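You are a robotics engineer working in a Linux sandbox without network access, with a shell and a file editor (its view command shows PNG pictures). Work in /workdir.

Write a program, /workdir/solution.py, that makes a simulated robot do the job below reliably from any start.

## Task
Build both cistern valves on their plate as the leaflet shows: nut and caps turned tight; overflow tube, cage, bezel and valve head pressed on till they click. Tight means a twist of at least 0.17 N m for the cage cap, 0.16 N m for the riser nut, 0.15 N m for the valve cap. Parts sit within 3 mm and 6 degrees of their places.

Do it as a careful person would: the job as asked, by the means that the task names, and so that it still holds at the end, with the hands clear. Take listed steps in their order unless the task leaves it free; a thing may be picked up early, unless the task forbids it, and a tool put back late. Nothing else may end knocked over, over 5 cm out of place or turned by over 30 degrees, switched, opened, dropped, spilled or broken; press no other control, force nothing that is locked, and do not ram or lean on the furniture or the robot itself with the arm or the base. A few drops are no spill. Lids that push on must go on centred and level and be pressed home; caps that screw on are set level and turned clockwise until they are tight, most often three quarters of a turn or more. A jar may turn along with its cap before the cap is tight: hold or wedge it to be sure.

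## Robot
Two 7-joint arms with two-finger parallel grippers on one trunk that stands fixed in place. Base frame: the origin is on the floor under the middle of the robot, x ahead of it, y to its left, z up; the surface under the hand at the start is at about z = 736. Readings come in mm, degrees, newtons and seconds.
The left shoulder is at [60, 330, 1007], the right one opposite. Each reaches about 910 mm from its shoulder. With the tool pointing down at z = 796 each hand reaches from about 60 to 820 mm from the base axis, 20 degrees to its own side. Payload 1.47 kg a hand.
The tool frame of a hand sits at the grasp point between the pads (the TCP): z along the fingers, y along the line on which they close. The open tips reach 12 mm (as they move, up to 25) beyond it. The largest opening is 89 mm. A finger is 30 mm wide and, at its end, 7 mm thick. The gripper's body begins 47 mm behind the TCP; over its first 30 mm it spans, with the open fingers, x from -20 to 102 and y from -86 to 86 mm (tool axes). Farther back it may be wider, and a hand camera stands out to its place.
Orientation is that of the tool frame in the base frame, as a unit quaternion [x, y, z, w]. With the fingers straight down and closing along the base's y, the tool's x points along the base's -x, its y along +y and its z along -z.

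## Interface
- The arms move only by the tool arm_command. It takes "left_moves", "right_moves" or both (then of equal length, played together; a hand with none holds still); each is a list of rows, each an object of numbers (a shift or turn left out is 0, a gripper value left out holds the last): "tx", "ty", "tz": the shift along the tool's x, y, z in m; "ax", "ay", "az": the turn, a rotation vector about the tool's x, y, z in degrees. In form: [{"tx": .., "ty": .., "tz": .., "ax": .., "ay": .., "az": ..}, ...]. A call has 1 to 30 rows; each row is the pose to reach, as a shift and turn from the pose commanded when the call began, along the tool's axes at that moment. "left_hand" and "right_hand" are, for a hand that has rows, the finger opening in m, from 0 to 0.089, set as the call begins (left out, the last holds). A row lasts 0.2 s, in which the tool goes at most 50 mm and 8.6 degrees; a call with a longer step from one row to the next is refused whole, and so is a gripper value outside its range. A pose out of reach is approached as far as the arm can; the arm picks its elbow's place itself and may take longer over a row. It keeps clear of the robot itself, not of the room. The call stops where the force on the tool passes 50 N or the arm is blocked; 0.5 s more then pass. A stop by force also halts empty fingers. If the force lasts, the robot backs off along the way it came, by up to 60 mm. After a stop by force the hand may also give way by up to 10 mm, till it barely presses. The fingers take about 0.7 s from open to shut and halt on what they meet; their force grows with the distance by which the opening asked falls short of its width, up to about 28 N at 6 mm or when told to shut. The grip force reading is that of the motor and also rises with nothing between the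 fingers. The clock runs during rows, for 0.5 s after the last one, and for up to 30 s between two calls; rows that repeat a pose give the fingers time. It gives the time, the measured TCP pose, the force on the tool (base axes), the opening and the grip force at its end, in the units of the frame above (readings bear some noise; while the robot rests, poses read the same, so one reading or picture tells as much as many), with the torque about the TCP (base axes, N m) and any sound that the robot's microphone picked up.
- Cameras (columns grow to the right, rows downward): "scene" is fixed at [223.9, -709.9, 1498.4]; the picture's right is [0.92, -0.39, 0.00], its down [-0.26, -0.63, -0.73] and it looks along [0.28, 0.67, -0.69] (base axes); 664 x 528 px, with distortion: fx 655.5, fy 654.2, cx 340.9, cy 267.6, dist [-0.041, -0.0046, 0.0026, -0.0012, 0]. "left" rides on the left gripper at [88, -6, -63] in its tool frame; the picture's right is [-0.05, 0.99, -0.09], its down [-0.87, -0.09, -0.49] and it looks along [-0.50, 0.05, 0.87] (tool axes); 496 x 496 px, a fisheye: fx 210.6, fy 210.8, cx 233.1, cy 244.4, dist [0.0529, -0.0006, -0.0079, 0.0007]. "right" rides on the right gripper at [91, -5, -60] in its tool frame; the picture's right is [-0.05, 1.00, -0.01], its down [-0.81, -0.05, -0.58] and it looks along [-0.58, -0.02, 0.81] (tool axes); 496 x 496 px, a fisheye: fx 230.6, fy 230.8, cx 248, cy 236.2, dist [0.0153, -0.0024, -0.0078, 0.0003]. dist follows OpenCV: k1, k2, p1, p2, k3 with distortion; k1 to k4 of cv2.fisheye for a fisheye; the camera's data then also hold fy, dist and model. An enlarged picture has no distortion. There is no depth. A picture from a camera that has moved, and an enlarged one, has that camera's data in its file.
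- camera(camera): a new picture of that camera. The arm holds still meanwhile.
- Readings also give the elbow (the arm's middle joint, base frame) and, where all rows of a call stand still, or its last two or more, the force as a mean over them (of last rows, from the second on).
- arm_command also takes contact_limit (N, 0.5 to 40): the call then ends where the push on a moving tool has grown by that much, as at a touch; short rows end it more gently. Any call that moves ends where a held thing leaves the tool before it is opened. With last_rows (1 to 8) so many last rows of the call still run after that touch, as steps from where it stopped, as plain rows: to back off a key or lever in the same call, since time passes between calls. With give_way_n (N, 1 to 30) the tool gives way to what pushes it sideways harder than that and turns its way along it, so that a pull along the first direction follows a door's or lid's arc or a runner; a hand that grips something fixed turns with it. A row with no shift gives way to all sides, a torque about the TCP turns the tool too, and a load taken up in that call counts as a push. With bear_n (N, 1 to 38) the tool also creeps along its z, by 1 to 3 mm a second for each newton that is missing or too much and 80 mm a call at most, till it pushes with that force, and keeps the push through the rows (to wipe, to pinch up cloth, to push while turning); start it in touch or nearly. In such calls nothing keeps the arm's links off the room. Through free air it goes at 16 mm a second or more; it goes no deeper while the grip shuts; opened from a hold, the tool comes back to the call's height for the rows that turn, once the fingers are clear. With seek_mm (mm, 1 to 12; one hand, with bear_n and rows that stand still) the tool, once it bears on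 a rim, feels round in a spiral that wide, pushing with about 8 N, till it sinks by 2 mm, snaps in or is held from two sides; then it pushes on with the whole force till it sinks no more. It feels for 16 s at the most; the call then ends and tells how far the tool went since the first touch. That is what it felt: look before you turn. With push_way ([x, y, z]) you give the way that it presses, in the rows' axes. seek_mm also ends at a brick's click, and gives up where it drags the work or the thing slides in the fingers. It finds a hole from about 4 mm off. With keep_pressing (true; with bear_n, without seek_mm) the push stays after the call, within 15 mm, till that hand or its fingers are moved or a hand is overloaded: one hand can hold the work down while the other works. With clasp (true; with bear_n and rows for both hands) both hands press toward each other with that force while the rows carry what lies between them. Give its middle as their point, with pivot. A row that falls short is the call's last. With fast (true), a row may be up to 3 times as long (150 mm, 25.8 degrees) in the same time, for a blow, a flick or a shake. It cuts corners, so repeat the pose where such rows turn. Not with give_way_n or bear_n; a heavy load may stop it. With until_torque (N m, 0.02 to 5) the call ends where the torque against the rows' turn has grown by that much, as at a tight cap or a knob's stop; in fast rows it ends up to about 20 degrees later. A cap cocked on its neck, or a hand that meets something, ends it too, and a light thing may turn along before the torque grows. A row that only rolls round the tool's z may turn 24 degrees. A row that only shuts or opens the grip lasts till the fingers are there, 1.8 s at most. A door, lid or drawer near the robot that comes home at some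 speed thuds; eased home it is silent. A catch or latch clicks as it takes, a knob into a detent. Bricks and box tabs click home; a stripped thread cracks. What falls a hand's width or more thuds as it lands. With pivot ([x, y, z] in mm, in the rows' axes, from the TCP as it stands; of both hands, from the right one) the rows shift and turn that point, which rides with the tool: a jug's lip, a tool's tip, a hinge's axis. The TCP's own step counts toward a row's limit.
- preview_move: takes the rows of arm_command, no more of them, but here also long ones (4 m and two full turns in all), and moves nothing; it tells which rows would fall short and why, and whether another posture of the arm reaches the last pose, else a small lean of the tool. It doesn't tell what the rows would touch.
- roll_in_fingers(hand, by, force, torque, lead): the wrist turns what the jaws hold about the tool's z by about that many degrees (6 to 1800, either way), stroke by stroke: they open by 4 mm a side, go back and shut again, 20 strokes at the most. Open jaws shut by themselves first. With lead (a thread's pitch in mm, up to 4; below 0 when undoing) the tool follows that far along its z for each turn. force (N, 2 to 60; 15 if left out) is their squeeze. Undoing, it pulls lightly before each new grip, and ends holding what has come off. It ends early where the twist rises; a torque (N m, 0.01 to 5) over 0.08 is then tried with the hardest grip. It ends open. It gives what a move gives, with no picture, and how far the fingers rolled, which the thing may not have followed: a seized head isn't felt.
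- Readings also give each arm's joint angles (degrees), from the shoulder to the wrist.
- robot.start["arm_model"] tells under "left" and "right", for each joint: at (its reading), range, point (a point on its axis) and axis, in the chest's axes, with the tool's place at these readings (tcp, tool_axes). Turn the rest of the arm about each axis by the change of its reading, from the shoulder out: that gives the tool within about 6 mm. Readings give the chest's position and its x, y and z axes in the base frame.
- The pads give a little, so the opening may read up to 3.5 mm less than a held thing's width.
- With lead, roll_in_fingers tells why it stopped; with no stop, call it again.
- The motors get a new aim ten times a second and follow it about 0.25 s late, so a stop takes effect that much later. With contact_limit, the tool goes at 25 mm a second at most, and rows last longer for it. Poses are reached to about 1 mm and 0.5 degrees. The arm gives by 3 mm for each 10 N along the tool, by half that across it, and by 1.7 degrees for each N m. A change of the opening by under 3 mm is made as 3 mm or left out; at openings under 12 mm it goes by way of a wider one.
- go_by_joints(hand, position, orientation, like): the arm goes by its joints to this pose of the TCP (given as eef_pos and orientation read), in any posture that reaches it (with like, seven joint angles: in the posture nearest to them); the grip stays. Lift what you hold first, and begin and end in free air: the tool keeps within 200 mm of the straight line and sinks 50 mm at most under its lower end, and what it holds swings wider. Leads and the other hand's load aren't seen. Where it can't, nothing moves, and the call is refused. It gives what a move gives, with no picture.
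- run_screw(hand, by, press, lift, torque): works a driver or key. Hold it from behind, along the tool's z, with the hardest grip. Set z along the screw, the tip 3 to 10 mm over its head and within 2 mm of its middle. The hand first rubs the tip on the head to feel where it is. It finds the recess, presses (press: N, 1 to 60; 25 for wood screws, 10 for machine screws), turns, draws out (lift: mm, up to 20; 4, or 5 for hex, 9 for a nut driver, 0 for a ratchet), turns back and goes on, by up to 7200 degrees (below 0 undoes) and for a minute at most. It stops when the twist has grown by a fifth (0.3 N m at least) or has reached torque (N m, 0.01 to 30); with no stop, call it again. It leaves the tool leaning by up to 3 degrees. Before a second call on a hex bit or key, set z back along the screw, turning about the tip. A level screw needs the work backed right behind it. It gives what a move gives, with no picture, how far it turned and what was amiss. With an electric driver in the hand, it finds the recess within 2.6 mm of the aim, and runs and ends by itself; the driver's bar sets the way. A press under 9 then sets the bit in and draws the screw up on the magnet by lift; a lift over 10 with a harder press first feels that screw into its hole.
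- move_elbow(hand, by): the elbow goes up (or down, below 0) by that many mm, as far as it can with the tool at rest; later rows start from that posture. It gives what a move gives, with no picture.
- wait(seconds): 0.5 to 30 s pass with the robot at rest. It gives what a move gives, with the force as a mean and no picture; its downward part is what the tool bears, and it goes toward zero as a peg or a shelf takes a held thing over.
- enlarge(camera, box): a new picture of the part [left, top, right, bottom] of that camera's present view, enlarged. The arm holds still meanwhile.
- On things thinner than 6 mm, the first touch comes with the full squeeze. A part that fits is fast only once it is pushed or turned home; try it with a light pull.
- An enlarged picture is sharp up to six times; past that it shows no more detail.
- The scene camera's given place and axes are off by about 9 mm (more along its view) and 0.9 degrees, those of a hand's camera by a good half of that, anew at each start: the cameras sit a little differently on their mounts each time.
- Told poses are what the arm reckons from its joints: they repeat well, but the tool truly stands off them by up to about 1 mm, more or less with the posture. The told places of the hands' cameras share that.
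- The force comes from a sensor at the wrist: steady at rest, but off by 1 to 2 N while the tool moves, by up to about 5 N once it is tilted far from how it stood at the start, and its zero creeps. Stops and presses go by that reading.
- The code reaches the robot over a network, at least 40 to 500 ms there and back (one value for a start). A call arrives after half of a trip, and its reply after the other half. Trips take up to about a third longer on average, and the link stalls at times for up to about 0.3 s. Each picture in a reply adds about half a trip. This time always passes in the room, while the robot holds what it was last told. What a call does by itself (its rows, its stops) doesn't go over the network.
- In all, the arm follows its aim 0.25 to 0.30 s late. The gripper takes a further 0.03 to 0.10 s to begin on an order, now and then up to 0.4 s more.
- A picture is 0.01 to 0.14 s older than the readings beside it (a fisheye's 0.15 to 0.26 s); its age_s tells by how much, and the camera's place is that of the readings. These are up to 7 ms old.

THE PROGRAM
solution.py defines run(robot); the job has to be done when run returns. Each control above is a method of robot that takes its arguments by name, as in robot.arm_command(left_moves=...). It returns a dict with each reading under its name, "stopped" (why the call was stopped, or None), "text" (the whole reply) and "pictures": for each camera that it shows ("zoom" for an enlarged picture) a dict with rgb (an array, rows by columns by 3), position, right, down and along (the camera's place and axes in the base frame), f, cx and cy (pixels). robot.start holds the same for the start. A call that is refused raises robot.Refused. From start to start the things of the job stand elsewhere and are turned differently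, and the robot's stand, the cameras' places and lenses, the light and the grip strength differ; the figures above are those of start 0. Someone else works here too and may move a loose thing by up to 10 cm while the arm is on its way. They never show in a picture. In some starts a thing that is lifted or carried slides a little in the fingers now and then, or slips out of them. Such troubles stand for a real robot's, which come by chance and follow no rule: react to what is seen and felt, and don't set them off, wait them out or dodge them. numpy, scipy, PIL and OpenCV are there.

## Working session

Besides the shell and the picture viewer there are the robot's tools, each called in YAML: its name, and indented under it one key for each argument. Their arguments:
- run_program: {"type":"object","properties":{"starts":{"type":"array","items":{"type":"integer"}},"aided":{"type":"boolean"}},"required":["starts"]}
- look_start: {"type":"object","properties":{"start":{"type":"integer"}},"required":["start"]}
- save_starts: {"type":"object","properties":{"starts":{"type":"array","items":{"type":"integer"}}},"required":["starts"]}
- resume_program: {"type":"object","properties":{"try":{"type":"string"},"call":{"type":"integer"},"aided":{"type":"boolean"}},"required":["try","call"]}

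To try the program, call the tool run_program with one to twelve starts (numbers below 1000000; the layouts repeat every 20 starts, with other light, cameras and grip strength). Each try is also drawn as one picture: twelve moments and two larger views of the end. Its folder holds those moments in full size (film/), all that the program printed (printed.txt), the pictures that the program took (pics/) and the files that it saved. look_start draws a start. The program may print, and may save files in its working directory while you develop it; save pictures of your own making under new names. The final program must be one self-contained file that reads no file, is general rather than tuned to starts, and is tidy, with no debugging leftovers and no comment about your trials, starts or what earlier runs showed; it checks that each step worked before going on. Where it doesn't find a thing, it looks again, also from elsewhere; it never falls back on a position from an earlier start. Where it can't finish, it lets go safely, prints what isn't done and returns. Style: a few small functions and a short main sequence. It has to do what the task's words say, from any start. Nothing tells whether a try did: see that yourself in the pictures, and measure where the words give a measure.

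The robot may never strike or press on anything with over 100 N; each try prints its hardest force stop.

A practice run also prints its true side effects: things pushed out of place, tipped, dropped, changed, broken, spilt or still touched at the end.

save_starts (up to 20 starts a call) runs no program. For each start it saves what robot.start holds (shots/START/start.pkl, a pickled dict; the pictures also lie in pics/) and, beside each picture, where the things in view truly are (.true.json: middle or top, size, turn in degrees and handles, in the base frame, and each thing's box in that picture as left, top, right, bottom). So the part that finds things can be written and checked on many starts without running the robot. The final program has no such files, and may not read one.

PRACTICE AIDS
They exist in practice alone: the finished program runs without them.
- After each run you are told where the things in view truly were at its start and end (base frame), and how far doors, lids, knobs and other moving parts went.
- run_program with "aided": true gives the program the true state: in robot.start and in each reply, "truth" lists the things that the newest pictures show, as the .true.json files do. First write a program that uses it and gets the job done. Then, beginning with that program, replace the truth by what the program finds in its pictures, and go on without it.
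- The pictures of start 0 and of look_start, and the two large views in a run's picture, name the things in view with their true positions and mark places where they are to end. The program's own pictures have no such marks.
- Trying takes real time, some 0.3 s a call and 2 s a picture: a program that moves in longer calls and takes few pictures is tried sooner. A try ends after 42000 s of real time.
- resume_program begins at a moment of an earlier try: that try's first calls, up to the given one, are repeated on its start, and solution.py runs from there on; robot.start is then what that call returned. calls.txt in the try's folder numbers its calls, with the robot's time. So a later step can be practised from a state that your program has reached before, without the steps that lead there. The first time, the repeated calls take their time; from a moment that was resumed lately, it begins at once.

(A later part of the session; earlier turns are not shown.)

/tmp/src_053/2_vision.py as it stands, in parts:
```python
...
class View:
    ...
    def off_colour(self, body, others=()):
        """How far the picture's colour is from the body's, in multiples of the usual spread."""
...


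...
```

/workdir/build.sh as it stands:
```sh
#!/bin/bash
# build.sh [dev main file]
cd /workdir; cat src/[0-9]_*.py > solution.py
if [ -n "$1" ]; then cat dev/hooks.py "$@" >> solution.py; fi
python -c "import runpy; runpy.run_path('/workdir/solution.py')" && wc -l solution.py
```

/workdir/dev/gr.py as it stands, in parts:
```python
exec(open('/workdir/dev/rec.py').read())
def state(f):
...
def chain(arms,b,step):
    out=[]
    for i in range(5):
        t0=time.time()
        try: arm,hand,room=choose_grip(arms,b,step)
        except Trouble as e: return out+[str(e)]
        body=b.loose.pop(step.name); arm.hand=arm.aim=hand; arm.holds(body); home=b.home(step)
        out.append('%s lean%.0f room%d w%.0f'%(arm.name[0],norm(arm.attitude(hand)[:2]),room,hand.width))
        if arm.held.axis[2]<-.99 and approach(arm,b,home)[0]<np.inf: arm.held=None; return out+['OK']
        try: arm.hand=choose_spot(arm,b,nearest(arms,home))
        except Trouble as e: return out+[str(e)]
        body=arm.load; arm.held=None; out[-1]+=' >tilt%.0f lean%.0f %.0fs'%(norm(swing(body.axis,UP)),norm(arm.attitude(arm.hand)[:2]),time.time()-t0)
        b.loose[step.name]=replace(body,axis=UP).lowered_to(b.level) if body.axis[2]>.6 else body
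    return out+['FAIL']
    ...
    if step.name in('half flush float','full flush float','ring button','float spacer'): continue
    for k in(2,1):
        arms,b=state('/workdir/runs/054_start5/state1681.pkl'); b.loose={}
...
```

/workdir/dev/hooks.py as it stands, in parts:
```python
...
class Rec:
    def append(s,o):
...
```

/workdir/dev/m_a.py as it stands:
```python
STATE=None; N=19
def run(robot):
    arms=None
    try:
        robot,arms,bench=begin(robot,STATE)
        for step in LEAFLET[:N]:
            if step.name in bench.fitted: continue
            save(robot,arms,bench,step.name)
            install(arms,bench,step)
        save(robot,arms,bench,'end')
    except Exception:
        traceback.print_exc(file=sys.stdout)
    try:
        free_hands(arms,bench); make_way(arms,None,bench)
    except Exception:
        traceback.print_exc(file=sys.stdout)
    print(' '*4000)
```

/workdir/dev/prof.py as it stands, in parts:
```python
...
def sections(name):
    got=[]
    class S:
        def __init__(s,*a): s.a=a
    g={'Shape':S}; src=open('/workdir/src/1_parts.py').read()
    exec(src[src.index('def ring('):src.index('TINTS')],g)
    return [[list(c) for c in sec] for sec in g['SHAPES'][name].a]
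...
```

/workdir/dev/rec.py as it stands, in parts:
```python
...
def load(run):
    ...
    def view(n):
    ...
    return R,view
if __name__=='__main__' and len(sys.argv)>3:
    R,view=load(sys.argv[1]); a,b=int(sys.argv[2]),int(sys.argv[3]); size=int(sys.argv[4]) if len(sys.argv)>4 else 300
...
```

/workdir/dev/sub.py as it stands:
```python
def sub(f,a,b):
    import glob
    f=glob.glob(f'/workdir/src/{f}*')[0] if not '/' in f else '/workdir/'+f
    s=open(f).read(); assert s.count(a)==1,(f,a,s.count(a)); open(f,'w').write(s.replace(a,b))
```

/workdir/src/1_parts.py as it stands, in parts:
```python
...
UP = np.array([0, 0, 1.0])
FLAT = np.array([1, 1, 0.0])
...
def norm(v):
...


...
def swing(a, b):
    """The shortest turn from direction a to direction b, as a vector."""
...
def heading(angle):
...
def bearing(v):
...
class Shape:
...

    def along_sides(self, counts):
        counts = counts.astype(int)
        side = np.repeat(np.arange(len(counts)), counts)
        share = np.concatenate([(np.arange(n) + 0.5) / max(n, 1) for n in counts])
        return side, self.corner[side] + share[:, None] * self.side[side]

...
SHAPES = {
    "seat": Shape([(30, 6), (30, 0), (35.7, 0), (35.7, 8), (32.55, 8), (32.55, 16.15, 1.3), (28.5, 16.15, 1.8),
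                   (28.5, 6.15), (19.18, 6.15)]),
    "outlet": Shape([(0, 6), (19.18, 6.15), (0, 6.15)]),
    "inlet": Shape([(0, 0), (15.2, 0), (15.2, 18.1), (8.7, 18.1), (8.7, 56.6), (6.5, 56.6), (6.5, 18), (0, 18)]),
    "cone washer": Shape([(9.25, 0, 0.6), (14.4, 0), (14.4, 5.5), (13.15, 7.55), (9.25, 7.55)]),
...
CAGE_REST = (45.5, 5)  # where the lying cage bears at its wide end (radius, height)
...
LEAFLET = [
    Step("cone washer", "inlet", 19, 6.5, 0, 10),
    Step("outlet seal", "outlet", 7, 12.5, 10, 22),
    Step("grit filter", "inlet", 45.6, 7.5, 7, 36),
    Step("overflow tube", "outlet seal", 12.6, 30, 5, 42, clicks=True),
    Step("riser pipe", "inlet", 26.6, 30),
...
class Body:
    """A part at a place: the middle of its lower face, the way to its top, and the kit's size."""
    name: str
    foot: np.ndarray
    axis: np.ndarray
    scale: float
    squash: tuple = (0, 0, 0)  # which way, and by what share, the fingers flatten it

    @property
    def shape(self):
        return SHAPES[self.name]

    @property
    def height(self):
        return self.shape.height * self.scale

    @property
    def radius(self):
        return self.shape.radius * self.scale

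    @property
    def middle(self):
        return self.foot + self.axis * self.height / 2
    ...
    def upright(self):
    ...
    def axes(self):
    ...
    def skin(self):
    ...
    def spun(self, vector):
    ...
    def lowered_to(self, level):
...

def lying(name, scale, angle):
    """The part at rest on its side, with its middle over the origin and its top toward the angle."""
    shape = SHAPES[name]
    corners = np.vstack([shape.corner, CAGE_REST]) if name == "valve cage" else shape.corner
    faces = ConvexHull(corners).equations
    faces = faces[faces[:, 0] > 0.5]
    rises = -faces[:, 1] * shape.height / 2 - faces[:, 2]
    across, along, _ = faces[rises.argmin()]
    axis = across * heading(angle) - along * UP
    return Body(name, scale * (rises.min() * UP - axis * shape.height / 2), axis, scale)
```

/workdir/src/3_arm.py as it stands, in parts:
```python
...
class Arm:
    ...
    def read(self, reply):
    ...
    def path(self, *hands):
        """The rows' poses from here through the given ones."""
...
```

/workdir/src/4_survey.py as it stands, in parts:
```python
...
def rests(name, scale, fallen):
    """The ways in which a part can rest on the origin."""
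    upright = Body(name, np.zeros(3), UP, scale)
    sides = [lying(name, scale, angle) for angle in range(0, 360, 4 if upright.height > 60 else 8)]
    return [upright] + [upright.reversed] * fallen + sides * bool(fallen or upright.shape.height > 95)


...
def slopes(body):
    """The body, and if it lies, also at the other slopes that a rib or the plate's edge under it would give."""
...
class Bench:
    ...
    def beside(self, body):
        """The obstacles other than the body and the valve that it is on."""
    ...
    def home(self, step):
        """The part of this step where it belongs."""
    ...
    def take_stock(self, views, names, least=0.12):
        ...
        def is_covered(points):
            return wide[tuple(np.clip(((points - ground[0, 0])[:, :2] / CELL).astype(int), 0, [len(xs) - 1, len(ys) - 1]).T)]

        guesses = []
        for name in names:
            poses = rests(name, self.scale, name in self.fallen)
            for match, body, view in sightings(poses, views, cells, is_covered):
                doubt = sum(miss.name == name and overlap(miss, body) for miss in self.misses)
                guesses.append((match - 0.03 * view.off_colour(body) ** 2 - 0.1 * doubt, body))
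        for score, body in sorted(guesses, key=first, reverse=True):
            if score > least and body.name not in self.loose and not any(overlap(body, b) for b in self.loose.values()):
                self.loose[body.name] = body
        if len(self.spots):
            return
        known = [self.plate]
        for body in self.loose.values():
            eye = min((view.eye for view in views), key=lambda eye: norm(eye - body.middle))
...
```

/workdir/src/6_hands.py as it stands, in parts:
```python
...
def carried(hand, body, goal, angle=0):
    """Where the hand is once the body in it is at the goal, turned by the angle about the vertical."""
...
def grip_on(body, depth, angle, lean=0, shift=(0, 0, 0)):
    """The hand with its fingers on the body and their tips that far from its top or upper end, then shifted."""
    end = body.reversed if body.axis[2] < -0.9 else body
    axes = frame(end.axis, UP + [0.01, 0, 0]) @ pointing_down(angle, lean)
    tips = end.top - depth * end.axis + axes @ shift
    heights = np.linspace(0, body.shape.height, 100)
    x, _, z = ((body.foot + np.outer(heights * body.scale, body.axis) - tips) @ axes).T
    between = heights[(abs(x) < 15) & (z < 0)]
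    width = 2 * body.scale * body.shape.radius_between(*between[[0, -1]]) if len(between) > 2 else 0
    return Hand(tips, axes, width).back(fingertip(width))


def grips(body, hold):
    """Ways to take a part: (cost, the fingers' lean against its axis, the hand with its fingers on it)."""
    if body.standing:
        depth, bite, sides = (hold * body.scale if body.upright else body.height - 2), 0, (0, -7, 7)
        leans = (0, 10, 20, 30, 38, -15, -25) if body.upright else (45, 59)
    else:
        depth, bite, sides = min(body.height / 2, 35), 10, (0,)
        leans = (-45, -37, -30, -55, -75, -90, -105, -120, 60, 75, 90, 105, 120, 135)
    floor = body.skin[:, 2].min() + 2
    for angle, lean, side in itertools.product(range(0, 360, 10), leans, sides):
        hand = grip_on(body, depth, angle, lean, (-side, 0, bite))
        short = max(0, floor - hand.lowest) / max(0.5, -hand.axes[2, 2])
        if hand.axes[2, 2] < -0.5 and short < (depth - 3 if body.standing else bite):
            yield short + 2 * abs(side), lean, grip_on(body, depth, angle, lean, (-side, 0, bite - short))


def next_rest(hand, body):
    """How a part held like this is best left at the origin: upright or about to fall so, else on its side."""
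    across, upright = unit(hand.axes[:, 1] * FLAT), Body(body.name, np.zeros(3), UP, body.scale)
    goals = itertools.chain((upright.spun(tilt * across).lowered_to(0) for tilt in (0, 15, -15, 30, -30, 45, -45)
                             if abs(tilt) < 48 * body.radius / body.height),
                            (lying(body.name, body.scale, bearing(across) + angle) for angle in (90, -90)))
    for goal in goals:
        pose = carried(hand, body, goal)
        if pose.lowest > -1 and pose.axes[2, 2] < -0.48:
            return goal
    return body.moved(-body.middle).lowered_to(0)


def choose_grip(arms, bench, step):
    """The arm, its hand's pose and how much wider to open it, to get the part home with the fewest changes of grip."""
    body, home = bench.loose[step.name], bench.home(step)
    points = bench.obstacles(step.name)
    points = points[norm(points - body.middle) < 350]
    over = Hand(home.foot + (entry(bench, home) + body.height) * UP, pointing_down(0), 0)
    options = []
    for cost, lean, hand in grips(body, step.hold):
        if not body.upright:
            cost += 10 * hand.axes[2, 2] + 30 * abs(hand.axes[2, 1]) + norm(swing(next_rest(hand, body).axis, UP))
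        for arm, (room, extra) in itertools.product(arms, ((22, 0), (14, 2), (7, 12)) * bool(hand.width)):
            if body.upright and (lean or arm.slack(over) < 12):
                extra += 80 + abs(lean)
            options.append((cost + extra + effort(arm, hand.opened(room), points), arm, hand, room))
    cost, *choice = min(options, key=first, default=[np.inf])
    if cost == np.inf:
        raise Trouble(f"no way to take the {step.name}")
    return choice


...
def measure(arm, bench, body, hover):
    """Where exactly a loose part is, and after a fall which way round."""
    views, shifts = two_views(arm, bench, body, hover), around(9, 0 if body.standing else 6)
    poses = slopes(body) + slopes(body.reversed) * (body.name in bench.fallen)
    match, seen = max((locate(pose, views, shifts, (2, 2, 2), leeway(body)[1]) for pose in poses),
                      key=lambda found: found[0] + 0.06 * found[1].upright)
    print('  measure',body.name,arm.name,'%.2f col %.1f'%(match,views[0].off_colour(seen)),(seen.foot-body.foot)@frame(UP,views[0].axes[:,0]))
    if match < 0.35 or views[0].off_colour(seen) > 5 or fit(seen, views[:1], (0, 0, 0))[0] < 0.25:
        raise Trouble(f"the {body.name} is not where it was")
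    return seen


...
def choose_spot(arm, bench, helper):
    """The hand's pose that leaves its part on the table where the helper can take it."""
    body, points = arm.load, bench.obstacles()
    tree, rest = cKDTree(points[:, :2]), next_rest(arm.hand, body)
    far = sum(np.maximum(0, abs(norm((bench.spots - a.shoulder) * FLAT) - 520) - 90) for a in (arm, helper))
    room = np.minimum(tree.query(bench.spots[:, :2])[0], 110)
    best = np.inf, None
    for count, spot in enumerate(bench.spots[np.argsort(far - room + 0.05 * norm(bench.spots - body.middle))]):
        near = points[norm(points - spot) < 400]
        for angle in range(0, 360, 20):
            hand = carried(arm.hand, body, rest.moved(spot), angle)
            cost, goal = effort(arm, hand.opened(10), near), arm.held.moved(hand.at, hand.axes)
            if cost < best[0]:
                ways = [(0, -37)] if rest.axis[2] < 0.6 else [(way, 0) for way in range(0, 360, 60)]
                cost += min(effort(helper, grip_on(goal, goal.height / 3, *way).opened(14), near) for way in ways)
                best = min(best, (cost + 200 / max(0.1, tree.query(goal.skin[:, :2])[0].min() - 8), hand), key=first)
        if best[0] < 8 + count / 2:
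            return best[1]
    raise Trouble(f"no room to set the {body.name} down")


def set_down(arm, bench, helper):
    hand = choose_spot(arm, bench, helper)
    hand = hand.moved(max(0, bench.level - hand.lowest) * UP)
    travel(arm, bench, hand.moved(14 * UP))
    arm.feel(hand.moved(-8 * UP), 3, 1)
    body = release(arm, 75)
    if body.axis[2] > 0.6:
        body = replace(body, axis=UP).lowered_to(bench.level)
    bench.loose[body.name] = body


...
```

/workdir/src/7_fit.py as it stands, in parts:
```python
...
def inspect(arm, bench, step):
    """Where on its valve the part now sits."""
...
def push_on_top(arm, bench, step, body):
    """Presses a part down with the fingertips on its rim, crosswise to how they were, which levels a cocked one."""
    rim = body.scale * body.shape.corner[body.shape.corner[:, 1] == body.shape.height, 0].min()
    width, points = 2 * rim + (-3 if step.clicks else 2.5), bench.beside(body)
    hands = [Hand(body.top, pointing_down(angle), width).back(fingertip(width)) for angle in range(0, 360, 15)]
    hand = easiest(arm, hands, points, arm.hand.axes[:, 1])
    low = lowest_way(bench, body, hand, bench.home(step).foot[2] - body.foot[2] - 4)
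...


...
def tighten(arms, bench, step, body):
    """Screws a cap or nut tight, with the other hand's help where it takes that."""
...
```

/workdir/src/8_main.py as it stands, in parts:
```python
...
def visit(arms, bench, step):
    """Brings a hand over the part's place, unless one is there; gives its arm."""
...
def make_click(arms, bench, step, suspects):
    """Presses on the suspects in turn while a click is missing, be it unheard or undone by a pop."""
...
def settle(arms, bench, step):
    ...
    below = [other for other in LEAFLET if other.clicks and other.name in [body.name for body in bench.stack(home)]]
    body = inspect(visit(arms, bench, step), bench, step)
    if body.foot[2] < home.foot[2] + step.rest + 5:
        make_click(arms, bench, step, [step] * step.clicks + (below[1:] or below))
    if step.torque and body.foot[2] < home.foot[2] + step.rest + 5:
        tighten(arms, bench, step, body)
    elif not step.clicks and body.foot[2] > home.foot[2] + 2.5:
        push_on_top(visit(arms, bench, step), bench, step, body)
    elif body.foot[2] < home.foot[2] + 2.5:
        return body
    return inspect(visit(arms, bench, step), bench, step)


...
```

```bash
cd /workdir && cat > /tmp/e.py <<'E'
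import sys; sys.path.insert(0,'dev')
from sub import sub
s=open('src/1_parts.py').read()
i=s.index('def lying(')
s=s[:i]+'''def lying(name, scale, angles):
    """The part at rest on its side, with its middle over the origin and its top toward each of the angles."""
    shape = SHAPES[name]
    corners = np.vstack([shape.corner, CAGE_REST]) if name == "valve cage" else shape.corner
    hull, weight = ConvexHull(corners), [0, shape.skin[:, 2].mean()]
    for (across, along, offset), ends in zip(hull.equations, corners[hull.simplices]):
        if across > 0.5 and np.prod((ends - weight) @ [-along, across]) < 0:
            for axis in (across * heading(angle) - along * UP for angle in angles):
                yield Body(name, -scale * (offset * UP + axis * FLAT * shape.height / 2), axis, scale)
'''
open('src/1_parts.py','w').write(s)
sub('4_','''    sides = [lying(name, scale, angle) for angle in range(0, 360, 4 if upright.height > 60 else 8)]
''','''    sides = list(lying(name, scale, range(0, 360, 4 if upright.height > 60 else 8)))
''')
sub('6_','''(lying(body.name, body.scale, bearing(across) + angle) for angle in (90, -90)))''','''lying(body.name, body.scale, bearing(across) + np.array([90, -90])))''')
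E
python /tmp/e.py; ./build.sh dev/m_a.py; cat dev/off0.py | head -20; cat > /tmp/t.py <<'E'
exec(open('/workdir/dev/rec.py').read().replace("__name__=='__main__'","False"))
for s in LEAFLET:
    print(s.name,[('%.0f'%norm(swing(b.axis,UP)),b.middle.round(1),b.skin[:,2].min().round(1)) for b in lying(s.name,1,[0])])
E
python /tmp/t.py; grep -n "lying(" dev/*.py | head
```

```text
1702 solution.py
# offline: load the old survey data as Views
import sys,glob,pickle; sys.path.insert(0,'/workdir')
for f in sorted(glob.glob('/workdir/src/[0-9]_*.py')): exec(compile(open(f).read(),f,'exec'))
from truth import truth
import time
def old_views(s,level=740):
    o=pickle.load(open(glob.glob(f'/workdir/runs/0[01][09]_start{s}/survey.pkl')[0],'rb'))
    for d in o[:-1]:
        h=Hand(d['tp'],d['tR'],88.)
        yield mosaic([View(cv2.GaussianBlur(p['rgb'].astype('f'),(0,0),.8),np.array(p['position']),camera_axes(p),p['f'],np.array([p['cx'],p['cy']])-.5,h) for p in d['tiles']],level)
def old_case(s):
    z,sc,res=pickle.load(open('/workdir/dev/oldcal.pkl','rb'))[s]
    V=list(old_views(s))
    for i,v in enumerate(V):
        x=res[i//4]; v.eye=v.eye+x[:3]; v.axes=turn(x[3:])@v.axes; v.hand=v.hand.moved(x[:3])
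    return z,sc,V
sys.path.insert(0,'/workdir/dev'); from view import tile
import warnings; warnings.simplefilter('ignore')
np.set_printoptions(precision=2,suppress=True,linewidth=200)
def show(v,bodies,at=None,rad=None,size=300,others=(),text=''):
cone washer [('90', array([ 0. ,  0. , 14.4]), np.float64(0.3))]
outlet seal []
grit filter [('90', array([0., 0., 8.]), np.float64(0.0)), ('77', array([0. , 0. , 7.5]), np.float64(0.4))]
overflow tube [('94', array([ 0. ,  0. , 16.7]), np.float64(0.2))]
riser pipe [('92', array([ 0. ,  0. , 13.6]), np.float64(0.3))]
half flush float [('90', array([ 0. ,  0. , 21.2]), np.float64(0.2))]
riser nut [('90', array([ 0. ,  0. , 19.6]), np.float64(0.1))]
float spacer [('90', array([ 0. ,  0. , 17.3]), np.float64(0.1))]
float stop [('90', array([ 0. ,  0. , 16.5]), np.float64(0.1))]
full flush float [('90', array([ 0. ,  0. , 21.2]), np.float64(0.2))]
fill float [('90', array([ 0.,  0., 26.]), np.float64(0.0))]
valve cage [('102', array([ 0.,  0., 33.]), np.float64(0.6))]
valve head [('81', array([ 0. ,  0. , 17.9]), np.float64(0.4)), ('90', array([ 0. ,  0. , 18.2]), np.float64(0.0))]
cage cap [('90', array([ 0.,  0., 25.]), np.float64(0.0))]
diaphragm [('127', array([0. , 0. , 9.5]), np.float64(0.9))]
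button bezel [('88', array([ 0. ,  0. , 23.3]), np.float64(0.1)), ('63', array([ 0.,  0., 22.]), np.float64(1.1))]
valve cap [('90', array([ 0.,  0., 22.]), np.float64(0.2))]
ring button [('90', array([ 0. ,  0. , 19.2]), np.float64(0.1))]
centre button [('90', array([ 0. ,  0. , 10.6]), np.float64(0.1))]
```

```bash
cd /workdir && cat > /tmp/e.py <<'E'
import sys; sys.path.insert(0,'dev')
from sub import sub
sub('4_','''guesses.append((match - 0.03 * view.off_colour(body) ** 2 - 0.1 * doubt, body))''','''doubt += 0.5 * (name in self.fallen and not body.upright)
                guesses.append((match - 0.03 * view.off_colour(body) ** 2 - 0.1 * doubt, body))''')
sub('6_','''        if pose.lowest > -1 and pose.axes[2, 2] < -0.48:''','''        if pose.lowest > (-1 if goal.axis[2] > 0.6 else -8) and pose.axes[2, 2] < -0.48:''')
sub('6_','''        depth, bite, sides = (hold * body.scale if body.upright else body.height - 2), 0, (0, -7, 7)
        leans = (0, 10, 20, 30, 38, -15, -25) if body.upright else (45, 59)
    else:
        depth, bite, sides = min(body.height / 2, 35), 10, (0,)
        leans = (-45, -37, -30, -55, -75, -90, -105, -120, 60, 75, 90, 105, 120, 135)
    floor = body.skin[:, 2].min() + 2
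    for angle, lean, side in itertools.product(range(0, 360, 10), leans, sides):
        hand = grip_on(body, depth, angle, lean, (-side, 0, bite))
        short = max(0, floor - hand.lowest) / max(0.5, -hand.axes[2, 2])
        if hand.axes[2, 2] < -0.5 and short < (depth - 3 if body.standing else bite):
            yield short + 2 * abs(side), lean, grip_on(body, depth, angle, lean, (-side, 0, bite - short))
''','''        depth, shifts = (hold * body.scale if body.upright else body.height - 2), ((0, 0), (7, 0), (-7, 0))
        leans = (0, 10, 20, 30, 38, -15, -25) if body.upright else (30, 45, 59)
    else:
        depth, shifts = min(body.height / 2, 35), ((0, 10), (0, 0), (-4, 0), (4, 0))
        leans = (-45, -37, -30, -55, -75, -90, -105, -120, 60, 75, 90, 105, 120, 135)
    floor = body.skin[:, 2].min() + 2
    for angle, lean, (side, bite) in itertools.product(range(0, 360, 10), leans, shifts):
        hand = grip_on(body, depth, angle, lean, (side, 0, bite))
        bite -= max(0, floor - hand.lowest) / max(0.5, -hand.axes[2, 2])
        if hand.axes[2, 2] < -0.5 and bite > (3 - depth if body.standing else -4):
            yield 2 * abs(side) - bite, lean, grip_on(body, depth, angle, lean, (side, 0, bite))
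''')
sub('6_','''if len(between) > 2 else 0''','''if len(between) > 5 else 0''')
sub('6_','''np.linspace(0, body.shape.height, 100)''','''np.arange(0, body.shape.height, 0.4)''')
E
python /tmp/e.py; time python dev/gr.py
```

```text
cone washer lying l lean53 room22 w31 >tilt15 lean22 1s | l lean0 room22 w31 | OK
cone washer inv no way to take the cone washerTraceback (most recent call last):
  File "/workdir/dev/gr.py", line 27, in <module>
    b.loose[step.name]=rests(step.name,b.scale,True)[k+(k-1)*20].moved(np.array([480,250,b.level]))
                       ~~~~~~~~~~~~~~~~~~~~~~~~~~~~~^^^^^^^^^^^^
IndexError: list index out of range

real	0m3.250s
user	0m3.258s
sys	0m0.099s
```

```bash
cd /workdir && python - <<'E'
import sys; sys.path.insert(0,'dev')
from sub import sub
sub('dev/gr.py',"    for k in(2,1):","    for k in(2,1)[step.name=='outlet seal':]:")
E
time python dev/gr.py
```

```text
cone washer lying l lean53 room22 w31 >tilt15 lean22 2s | l lean0 room22 w31 | OK
cone washer inv no way to take the cone washer
outlet seal inv l lean30 room22 w60 >tilt180 lean30 1s | l lean30 room22 w60 >tilt180 lean30 1s | l lean30 room22 w60 >tilt180 lean30 1s | l lean30 room22 w60 >tilt180 lean30 1s | l lean30 room22 w60 >tilt180 lean30 1s | FAIL
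grit filter lying l lean35 room22 w17 >tilt15 lean40 1s | l lean0 room22 w17 | OK
grit filter inv l lean30 room22 w12 >tilt180 lean30 1s | l lean30 room22 w12 >tilt180 lean30 1s | l lean30 room22 w12 >tilt180 lean30 1s | l lean30 room22 w12 >tilt180 lean30 1s | l lean30 room22 w12 >tilt180 lean30 1s | FAIL
overflow tube lying l lean34 room22 w29 >tilt0 lean60 2s | l lean0 room22 w29 | OK
overflow tube inv l lean30 room22 w29 >tilt180 lean30 1s | l lean45 room22 w29 >tilt94 lean41 1s | l lean34 room22 w29 >tilt0 lean60 2s | l lean0 room22 w29 | OK
riser pipe lying l lean32 room22 w26 >tilt0 lean60 1s | l lean0 room22 w26 | OK
riser pipe inv l lean30 room22 w26 >tilt180 lean30 1s | l lean45 room22 w26 >tilt92 lean43 1s | l lean32 room22 w26 >tilt0 lean60 2s | l lean0 room22 w26 | OK
riser nut lying l lean53 room22 w42 >tilt0 lean37 2s | l lean0 room22 w42 | OK
riser nut inv l lean30 room22 w42 >tilt180 lean30 1s | l lean45 room22 w42 >tilt90 lean45 1s | l lean30 room22 w42 >tilt0 lean60 3s | l lean0 room22 w42 | OK
float stop lying l lean53 room22 w35 >tilt0 lean37 2s | l lean0 room22 w35 | OK
float stop inv l lean30 room22 w35 >tilt180 lean30 1s | l lean30 room22 w35 >tilt180 lean30 1s | l lean30 room22 w35 >tilt180 lean30 1s | l lean30 room22 w35 >tilt180 lean30 1s | l lean30 room22 w35 >tilt180 lean30 1s | FAIL
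fill float lying l lean53 room22 w56 >tilt0 lean37 2s | l lean0 room22 w56 | OK
fill float inv l lean30 room22 w56 >tilt180 lean30 1s | l lean45 room22 w56 >tilt90 lean45 1s | l lean30 room22 w56 >tilt0 lean60 3s | l lean0 room22 w56 | OK
valve cage lying l lean47 room22 w54 >tilt0 lean55 2s | l lean0 room22 w54 | OK
valve cage inv l lean30 room22 w54 >tilt180 lean30 1s | l lean30 room22 w54 >tilt102 lean48 1s | r lean47 room22 w54 >tilt0 lean55 3s | l lean0 room22 w54 | OK
valve head lying l lean44 room22 w39 >tilt0 lean37 2s | l lean0 room22 w39 | OK
valve head inv l lean30 room22 w39 >tilt180 lean30 1s | l lean45 room22 w39 >tilt90 lean45 2s | r lean53 room22 w39 >tilt0 lean37 3s | l lean0 room22 w39 | OK
cage cap lying l lean53 room22 w54 >tilt0 lean37 2s | l lean0 room22 w54 | OK
cage cap inv l lean30 room22 w54 >tilt180 lean30 1s | l lean45 room22 w54 >tilt90 lean45 2s | l lean30 room22 w54 >tilt0 lean60 4s | l lean0 room22 w54 | OK
diaphragm lying r lean7 room22 w31 >tilt127 lean7 1s | l lean22 room22 w31 >tilt45 lean60 2s | l lean0 room22 w13 | OK
diaphragm inv l lean30 room22 w31 >tilt180 lean30 1s | l lean30 room22 w31 >tilt127 lean23 2s | l lean22 room22 w31 >tilt45 lean60 2s | l lean0 room22 w13 | OK
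button bezel lying l lean58 room22 w51 >tilt0 lean30 3s | l lean0 room22 w51 | OK
button bezel inv l lean30 room22 w50 >tilt180 lean30 1s | l lean45 room22 w50 >tilt88 lean47 2s | r lean58 room22 w51 >tilt0 lean30 4s | l lean0 room22 w51 | OK
valve cap lying l lean53 room22 w47 >tilt0 lean37 3s | l lean0 room22 w47 | OK
valve cap inv l lean30 room22 w47 >tilt180 lean30 1s | l lean45 room22 w47 >tilt90 lean45 2s | r lean53 room22 w47 >tilt0 lean37 4s | l lean0 room22 w47 | OK
centre button lying l lean53 room22 w23 >tilt0 lean37 2s | l lean0 room22 w23 | OK
centre button inv l lean30 room22 w23 >tilt180 lean30 1s | l lean30 room22 w23 >tilt180 lean30 2s | l lean30 room22 w23 >tilt180 lean30 2s | l lean30 room22 w23 >tilt180 lean30 2s | l lean30 room22 w23 >tilt180 lean30 2s | FAIL
real	3m17.444s
user	3m12.875s
sys	0m2.026s
```

```bash
cd /workdir && python - <<'E'
import sys; sys.path.insert(0,'dev')
from sub import sub
sub('6_','''        if pose.lowest > (-1 if goal.axis[2] > 0.6 else -8) and pose.axes[2, 2] < -0.48:''','''        if pose.lowest > (-1 if goal.axis[2] > 0.6 else -8) and pose.axes[2, 2] < -0.48 and goal.axis @ body.axis > -0.9:''')
sub('dev/gr.py',"    for k in(2,1)[step.name=='outlet seal':]:","    for k in(2,1)[step.name=='outlet seal' or len(sys.argv)>1:]:")
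E
time python dev/gr.py inv
```

```text
cone washer inv no way to take the cone washer
outlet seal inv l lean30 room22 w60 >tilt0 lean30 1s | l lean30 room22 w60 >tilt0 lean30 1s | l lean30 room22 w60 >tilt0 lean30 1s | l lean30 room22 w60 >tilt0 lean30 1s | l lean30 room22 w60 >tilt0 lean30 1s | FAIL
grit filter inv l lean30 room22 w12 >tilt0 lean30 1s | l lean30 room22 w12 >tilt0 lean30 1s | l lean30 room22 w12 >tilt0 lean30 1s | l lean30 room22 w12 >tilt0 lean30 1s | l lean30 room22 w12 >tilt0 lean30 1s | FAIL
overflow tube inv l lean30 room22 w29 >tilt0 lean30 1s | l lean30 room22 w29 >tilt0 lean30 1s | l lean30 room22 w29 >tilt0 lean30 1s | l lean30 room22 w29 >tilt0 lean30 1s | l lean30 room22 w29 >tilt0 lean30 1s | FAIL
riser pipe inv l lean30 room22 w26 >tilt0 lean30 1s | l lean30 room22 w26 >tilt0 lean30 1s | l lean30 room22 w26 >tilt0 lean30 1s | l lean30 room22 w26 >tilt0 lean30 1s | l lean30 room22 w26 >tilt0 lean30 1s | FAIL
riser nut inv l lean30 room22 w42 >tilt0 lean30 1s | l lean30 room22 w42 >tilt0 lean30 1s | l lean30 room22 w42 >tilt0 lean30 2s | l lean30 room22 w42 >tilt0 lean30 1s | l lean30 room22 w42 >tilt0 lean30 2s | FAIL
float stop inv l lean30 room22 w35 >tilt0 lean30 1s | l lean30 room22 w35 >tilt0 lean30 1s | l lean30 room22 w35 >tilt0 lean30 1s | l lean30 room22 w35 >tilt0 lean30 1s | l lean30 room22 w35 >tilt0 lean30 1s | FAIL
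fill float inv l lean30 room22 w56 >tilt0 lean30 1s | l lean30 room22 w56 >tilt0 lean30 2s | l lean30 room22 w56 >tilt0 lean30 2s | l lean30 room22 w56 >tilt0 lean30 2s | l lean30 room22 w56 >tilt0 lean30 2s | FAIL
valve cage inv l lean30 room22 w54 >tilt0 lean30 1s | l lean30 room22 w54 >tilt0 lean30 1s | l lean30 room22 w54 >tilt0 lean30 1s | l lean30 room22 w54 >tilt0 lean30 2s | l lean30 room22 w54 >tilt0 lean30 2s | FAIL
valve head inv l lean30 room22 w39 >tilt0 lean30 1s | l lean30 room22 w39 >tilt0 lean30 2s | l lean30 room22 w39 >tilt0 lean30 2s | l lean30 room22 w39 >tilt0 lean30 2s | l lean30 room22 w39 >tilt0 lean30 2s | FAIL
cage cap inv l lean30 room22 w54 >tilt0 lean30 1s | l lean30 room22 w54 >tilt0 lean30 2s | l lean30 room22 w54 >tilt0 lean30 2s | l lean30 room22 w54 >tilt0 lean30 2s | l lean30 room22 w54 >tilt0 lean30 2s | FAIL
diaphragm inv l lean30 room22 w31 >tilt127 lean23 1s | l lean22 room22 w31 >tilt45 lean60 2s | l lean0 room22 w13 | OK
button bezel inv l lean30 room22 w50 >tilt0 lean30 1s | l lean30 room22 w50 >tilt0 lean30 2s | l lean30 room22 w50 >tilt0 lean30 2s | l lean30 room22 w50 >tilt0 lean30 2s | l lean30 room22 w50 >tilt0 lean30 2s | FAIL
valve cap inv l lean30 room22 w47 >tilt0 lean30 2s | l lean30 room22 w47 >tilt0 lean30 2s | l lean30 room22 w47 >tilt0 lean30 2s | l lean30 room22 w47 >tilt0 lean30 2s | l lean30 room22 w47 >tilt0 lean30 2s | FAIL
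centre button inv l lean30 room22 w23 >tilt0 lean30 1s | l lean30 room22 w23 >tilt0 lean30 2s | l lean30 room22 w23 >tilt0 lean30 2s | l lean30 room22 w23 >tilt0 lean30 2s | l lean30 room22 w23 >tilt0 lean30 2s | FAIL
real	1m47.614s
user	1m44.009s
sys	0m2.512s
```

```bash
cd /workdir && python - <<'E'
import sys; sys.path.insert(0,'dev')
from sub import sub
sub('6_','''norm(swing(next_rest(hand, body).axis, UP))''','''70 * norm(next_rest(hand, body).axis - UP)''')
sub('dev/gr.py',"norm(swing(body.axis,UP))","np.degrees(np.arccos(np.clip(body.axis[2],-1,1)))")
E
time python dev/gr.py inv
```

```text
cone washer inv no way to take the cone washer
outlet seal inv l lean30 room22 w60 >tilt180 lean30 1s | l lean30 room22 w60 >tilt180 lean30 1s | l lean30 room22 w60 >tilt180 lean30 1s | l lean30 room22 w60 >tilt180 lean30 1s | l lean30 room22 w60 >tilt180 lean30 1s | FAIL
grit filter inv l lean30 room22 w12 >tilt180 lean30 1s | l lean30 room22 w12 >tilt180 lean30 1s | l lean30 room22 w12 >tilt180 lean30 1s | l lean30 room22 w12 >tilt180 lean30 1s | l lean30 room22 w12 >tilt180 lean30 1s | FAIL
overflow tube inv r lean45 room22 w29 >tilt94 lean41 1s | r lean39 room22 w29 >tilt0 lean55 2s | l lean0 room22 w29 | OK
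riser pipe inv l lean45 room22 w26 >tilt92 lean43 1s | l lean32 room22 w26 >tilt0 lean60 2s | l lean0 room22 w26 | OK
riser nut inv l lean45 room22 w42 >tilt90 lean45 1s | l lean30 room22 w42 >tilt0 lean60 3s | l lean0 room22 w42 | OK
float stop inv l lean30 room22 w35 >tilt180 lean30 1s | l lean30 room22 w35 >tilt180 lean30 1s | l lean30 room22 w35 >tilt180 lean30 1s | l lean30 room22 w35 >tilt180 lean30 1s | l lean30 room22 w35 >tilt180 lean30 1s | FAIL
fill float inv l lean45 room22 w56 >tilt90 lean45 1s | l lean30 room22 w56 >tilt0 lean60 4s | l lean0 room22 w56 | OK
valve cage inv l lean30 room22 w54 >tilt102 lean48 1s | r lean47 room22 w54 >tilt0 lean55 3s | l lean0 room22 w54 | OK
valve head inv l lean45 room22 w39 >tilt90 lean45 1s | r lean53 room22 w39 >tilt0 lean37 3s | l lean0 room22 w39 | OK
cage cap inv l lean45 room22 w54 >tilt90 lean45 1s | l lean30 room22 w54 >tilt0 lean60 5s | l lean0 room22 w54 | OK
diaphragm inv l lean30 room22 w31 >tilt127 lean23 1s | l lean22 room22 w31 >tilt45 lean60 2s | l lean0 room22 w13 | OK
button bezel inv l lean45 room22 w50 >tilt88 lean47 1s | r lean58 room22 w51 >tilt0 lean30 5s | l lean0 room22 w51 | OK
valve cap inv l lean45 room22 w47 >tilt90 lean45 1s | r lean53 room22 w47 >tilt0 lean37 5s | l lean0 room22 w47 | OK
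centre button inv l lean30 room22 w23 >tilt180 lean30 1s | l lean30 room22 w23 >tilt180 lean30 2s | l lean30 room22 w23 >tilt180 lean30 2s | l lean30 room22 w23 >tilt180 lean30 2s | l lean30 room22 w23 >tilt180 lean30 2s | FAIL
real	1m45.656s
user	1m42.964s
sys	0m1.483s
```

```bash
cd /workdir && python - <<'E'
import sys; sys.path.insert(0,'dev')
from sub import sub
sub('1_','''    @property
    def standing(self):''','''    @property
    def rights_itself(self):
        """Whether it would fall back on its lower face if let go on the table."""
        return self.axis[2] > np.cos(np.radians(48 * self.radius / self.height))

    @property
    def standing(self):''')
sub('1_','''
    def along_sides(self, counts):''','''        self.symmetric = cKDTree(self.corner).query(abs(self.corner - [0, self.height]))[0].max() < 2.5

    def along_sides(self, counts):''')
sub('4_','''[upright.reversed] * fallen + sides''','''[upright.reversed] * (fallen and not upright.shape.symmetric) + sides''')
sub('6_','''slopes(body.reversed) * (body.name in bench.fallen)''','''slopes(body.reversed) * (body.name in bench.fallen and not (body.upright and body.shape.symmetric))''')
sub('6_','''        depth, shifts = (hold * body.scale if body.upright else body.height - 2), ((0, 0), (7, 0), (-7, 0))
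        leans = (0, 10, 20, 30, 38, -15, -25) if body.upright else (30, 45, 59)
''','''        depth, shifts, leans = hold * body.scale, ((0, 0), (7, 0), (-7, 0)), (0, 10, 20, 30, 38, -15, -25)
    elif body.standing:
        depth, shifts, leans = body.height - 2, ((0, 0), (-6, 0), (-12, 0), (6, 0), (12, 0)), (30, 45, 53, 59)
''')
sub('6_','''    if body.standing:
        depth, shifts, leans = hold''','''    if body.upright:
        depth, shifts, leans = hold''')
sub('6_','''    goals = itertools.chain((upright.spun(tilt * across).lowered_to(0) for tilt in (0, 15, -15, 30, -30, 45, -45)
                             if abs(tilt) < 48 * body.radius / body.height),
                            lying(body.name, body.scale, bearing(across) + np.array([90, -90])))
    for goal in goals:
        pose = carried(hand, body, goal)
        if pose.lowest > (-1 if goal.axis[2] > 0.6 else -8) and''','''    tilted = (upright.spun(tilt * across).lowered_to(0) for tilt in sorted(range(-75, 76, 15), key=abs))
    for goal in itertools.chain(itertools.takewhile(lambda goal: goal.rights_itself, tilted),
                                lying(body.name, body.scale, bearing(across) + np.array([90, -90]))):
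        pose = carried(hand, body, goal)
        if pose.lowest > (-1 if goal.rights_itself else -8) and''')
sub('6_','''ways = [(0, -37)] if rest.axis[2] < 0.6 else [(way, 0) for way in range(0, 360, 60)]''','''ways = [(way, 0) for way in range(0, 360, 60)] if rest.rights_itself else [(0, -37)]''')
sub('6_','''    if body.axis[2] > 0.6:
        body = replace''','''    if body.rights_itself:
        body = replace''')
sub('dev/gr.py','body.axis[2]>.6','body.rights_itself')
E
cat > /tmp/t.py <<'E'
exec(open('/workdir/dev/rec.py').read().replace("__name__=='__main__'","False"))
print([n for n,s in SHAPES.items() if s.symmetric])
E
python /tmp/t.py; time python dev/gr.py
```

```text
['cone washer', 'half flush float', 'float spacer', 'float stop', 'full flush float', 'fill float', 'ring button', 'centre button']
cone washer lying l lean53 room22 w31 >tilt15 lean22 2s | l lean0 room22 w31 | OK
cone washer inv l lean30 room22 w31 >tilt15 lean45 1s | l lean0 room22 w31 | OK
outlet seal inv l lean30 room22 w60 >tilt180 lean30 2s | l lean30 room22 w60 >tilt180 lean30 2s | l lean30 room22 w60 >tilt180 lean30 2s | l lean30 room22 w60 >tilt180 lean30 2s | l lean30 room22 w60 >tilt180 lean30 2s | FAIL
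grit filter lying l lean35 room22 w17 >tilt15 lean40 1s | l lean0 room22 w17 | OK
grit filter inv r lean53 room22 w17 >tilt90 lean37 1s | l lean30 room22 w17 >tilt0 lean60 1s | l lean0 room22 w17 | OK
overflow tube lying l lean34 room22 w29 >tilt0 lean60 2s | l lean0 room22 w29 | OK
overflow tube inv r lean45 room22 w29 >tilt94 lean41 2s | r lean39 room22 w29 >tilt0 lean55 2s | l lean0 room22 w29 | OK
riser pipe lying l lean32 room22 w26 >tilt0 lean60 1s | l lean0 room22 w26 | OK
riser pipe inv l lean45 room22 w26 >tilt92 lean43 2s | l lean32 room22 w26 >tilt0 lean60 2s | l lean0 room22 w26 | OK
riser nut lying l lean53 room22 w42 >tilt0 lean37 2s | l lean0 room22 w42 | OK
riser nut inv l lean45 room22 w42 >tilt90 lean45 2s | l lean30 room22 w42 >tilt0 lean60 3s | l lean0 room22 w42 | OK
float stop lying l lean53 room22 w35 >tilt0 lean37 2s | l lean0 room22 w35 | OK
float stop inv l lean30 room22 w35 >tilt15 lean45 2s | l lean0 room22 w35 | OK
fill float lying l lean53 room22 w56 >tilt0 lean37 2s | l lean0 room22 w56 | OK
fill float inv l lean30 room22 w56 >tilt0 lean60 2s | l lean0 room22 w56 | OK
valve cage lying l lean47 room22 w54 >tilt0 lean55 2s | l lean0 room22 w54 | OK
valve cage inv l lean30 room22 w54 >tilt102 lean48 2s | r lean47 room22 w54 >tilt0 lean55 3s | l lean0 room22 w54 | OK
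valve head lying l lean44 room22 w39 >tilt0 lean37 2s | l lean0 room22 w39 | OK
valve head inv l lean53 room22 w34 >tilt81 lean46 3s | r lean44 room22 w39 >tilt0 lean37 3s | l lean0 room22 w39 | OK
cage cap lying l lean53 room22 w54 >tilt0 lean37 2s | l lean0 room22 w54 | OK
cage cap inv l lean45 room22 w54 >tilt90 lean45 3s | l lean30 room22 w54 >tilt0 lean60 5s | l lean0 room22 w54 | OK
diaphragm lying r lean7 room22 w31 >tilt127 lean7 1s | l lean22 room22 w31 >tilt45 lean60 2s | l lean0 room22 w13 | OK
diaphragm inv l lean30 room22 w31 >tilt127 lean23 2s | l lean22 room22 w31 >tilt45 lean60 2s | l lean0 room22 w13 | OK
button bezel lying l lean58 room22 w51 >tilt0 lean30 3s | l lean0 room22 w51 | OK
button bezel inv l lean45 room22 w50 >tilt88 lean47 3s | r lean58 room22 w51 >tilt0 lean30 5s | l lean0 room22 w51 | OK
valve cap lying l lean53 room22 w47 >tilt0 lean37 3s | l lean0 room22 w47 | OK
valve cap inv l lean45 room22 w47 >tilt90 lean45 3s | r lean53 room22 w47 >tilt0 lean37 5s | l lean0 room22 w47 | OK
centre button lying l lean53 room22 w23 >tilt0 lean37 2s | l lean0 room22 w23 | OK
centre button inv l lean30 room22 w23 >tilt0 lean60 2s | l lean0 room22 w23 | OK
real	3m17.757s
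user	3m13.261s
sys	0m2.246s
```

```bash
cd /workdir && python - <<'E'
import sys; sys.path.insert(0,'dev')
from sub import sub
sub('7_','''    rim = body.scale * body.shape.corner[body.shape.corner[:, 1] == body.shape.height, 0].min()
    width, points = 2 * rim + (-3 if step.clicks else 2.5), bench.beside(body)
''','''    rim = body.scale * body.shape.corner[body.shape.corner[:, 1] == body.shape.height, 0]
    width, points = 2 * rim.min() - 3 if step.clicks else rim.min() + rim.max() + 0.5, bench.beside(body)
''')
sub('8_','''    body = inspect(visit(arms, bench, step), bench, step)
    if body.foot[2] < home.foot[2] + step.rest + 5:
        make_click(arms, bench, step, [step] * step.clicks + (below[1:] or below))
    if step.torque and body.foot[2] < home.foot[2] + step.rest + 5:
        tighten(arms, bench, step, body)
    elif not step.clicks and body.foot[2] > home.foot[2] + 2.5:
        push_on_top(visit(arms, bench, step), bench, step, body)
    elif body.foot[2] < home.foot[2] + 2.5:
        return body
    return inspect(visit(arms, bench, step), bench, step)
''','''    body = inspect(visit(arms, bench, step), bench, step)
    for _ in range(0 if step.clicks or step.torque else 3):
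        if body.foot[2] > home.foot[2] + 2.5:
            push_on_top(visit(arms, bench, step), bench, step, body)
            body = inspect(visit(arms, bench, step), bench, step)
    if body.foot[2] < home.foot[2] + step.rest + 5:
        make_click(arms, bench, step, [step] * step.clicks + (below[1:] or below))
        if step.torque:
            tighten(arms, bench, step, body)
    return body if body.foot[2] < home.foot[2] + 2.5 and not step.torque else inspect(visit(arms, bench, step), bench, step)
''')
E
./build.sh dev/m_a.py; cat dev/sum.py; cat dev/st.sh
```

```text
1709 solution.py
import sys,glob,re
for d in sorted(glob.glob(f'/workdir/runs/{sys.argv[1]}*')):
    out=[]
    for l in open(d+'/printed.txt',errors='ignore'):
        m=re.match(r'== (.*) at call (\d+)',l)
        if m: out.append(f"|{m[1].split()[-1]}@{m[2]}")
        elif re.match(r'At the|The .* too high|Stopped|\S*(Trouble|Error|Refused)',l): out.append('«'+re.sub('^At the [a-z ]*: ','',l.strip())[:110]+'»')
        elif l.startswith('  seek'): out.append('seek' if 'True' in l else 'SEEKFAIL')
        elif l.startswith(' spot'): out.append('spot')
        elif l.startswith('stock') and not out: out.append(l[:32])
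        elif 'passed its limit' in l and l.startswith('  #'): out.append('FORCE')
        if re.search(r"'heard': '",l): out.append(re.search(r"'heard': '([^']*)",l)[1].replace('pop','POP'))
        if re.search(r"#\d+ \['",l): out.append('reach')
        if re.search(r"#\d+ .*left the tool",l): out.append('LEFT')
    print(d.split('/')[-1],' '.join(out)); print()
#!/bin/bash
# st.sh RUN "step pattern" [n] [exclude] [width]
awk -v p="^== $2" '/^==/{on=($0~p)} on' /workdir/runs/$1/printed.txt | grep -vE "${4:-fit loc}|^ *$" | sed 's/stopped in row \([0-9]*\) ([a-z]* hand): the \(force on the tool changed\|held thing left\|torque grew\)[^{]*/row\1 \2 /; s/ q \[.*//; s/  */ /g; s/\[ /[/g; s/ \]/]/g; s/, / /g' | head -${3:-40} | cut -c1-${5:-230}
```

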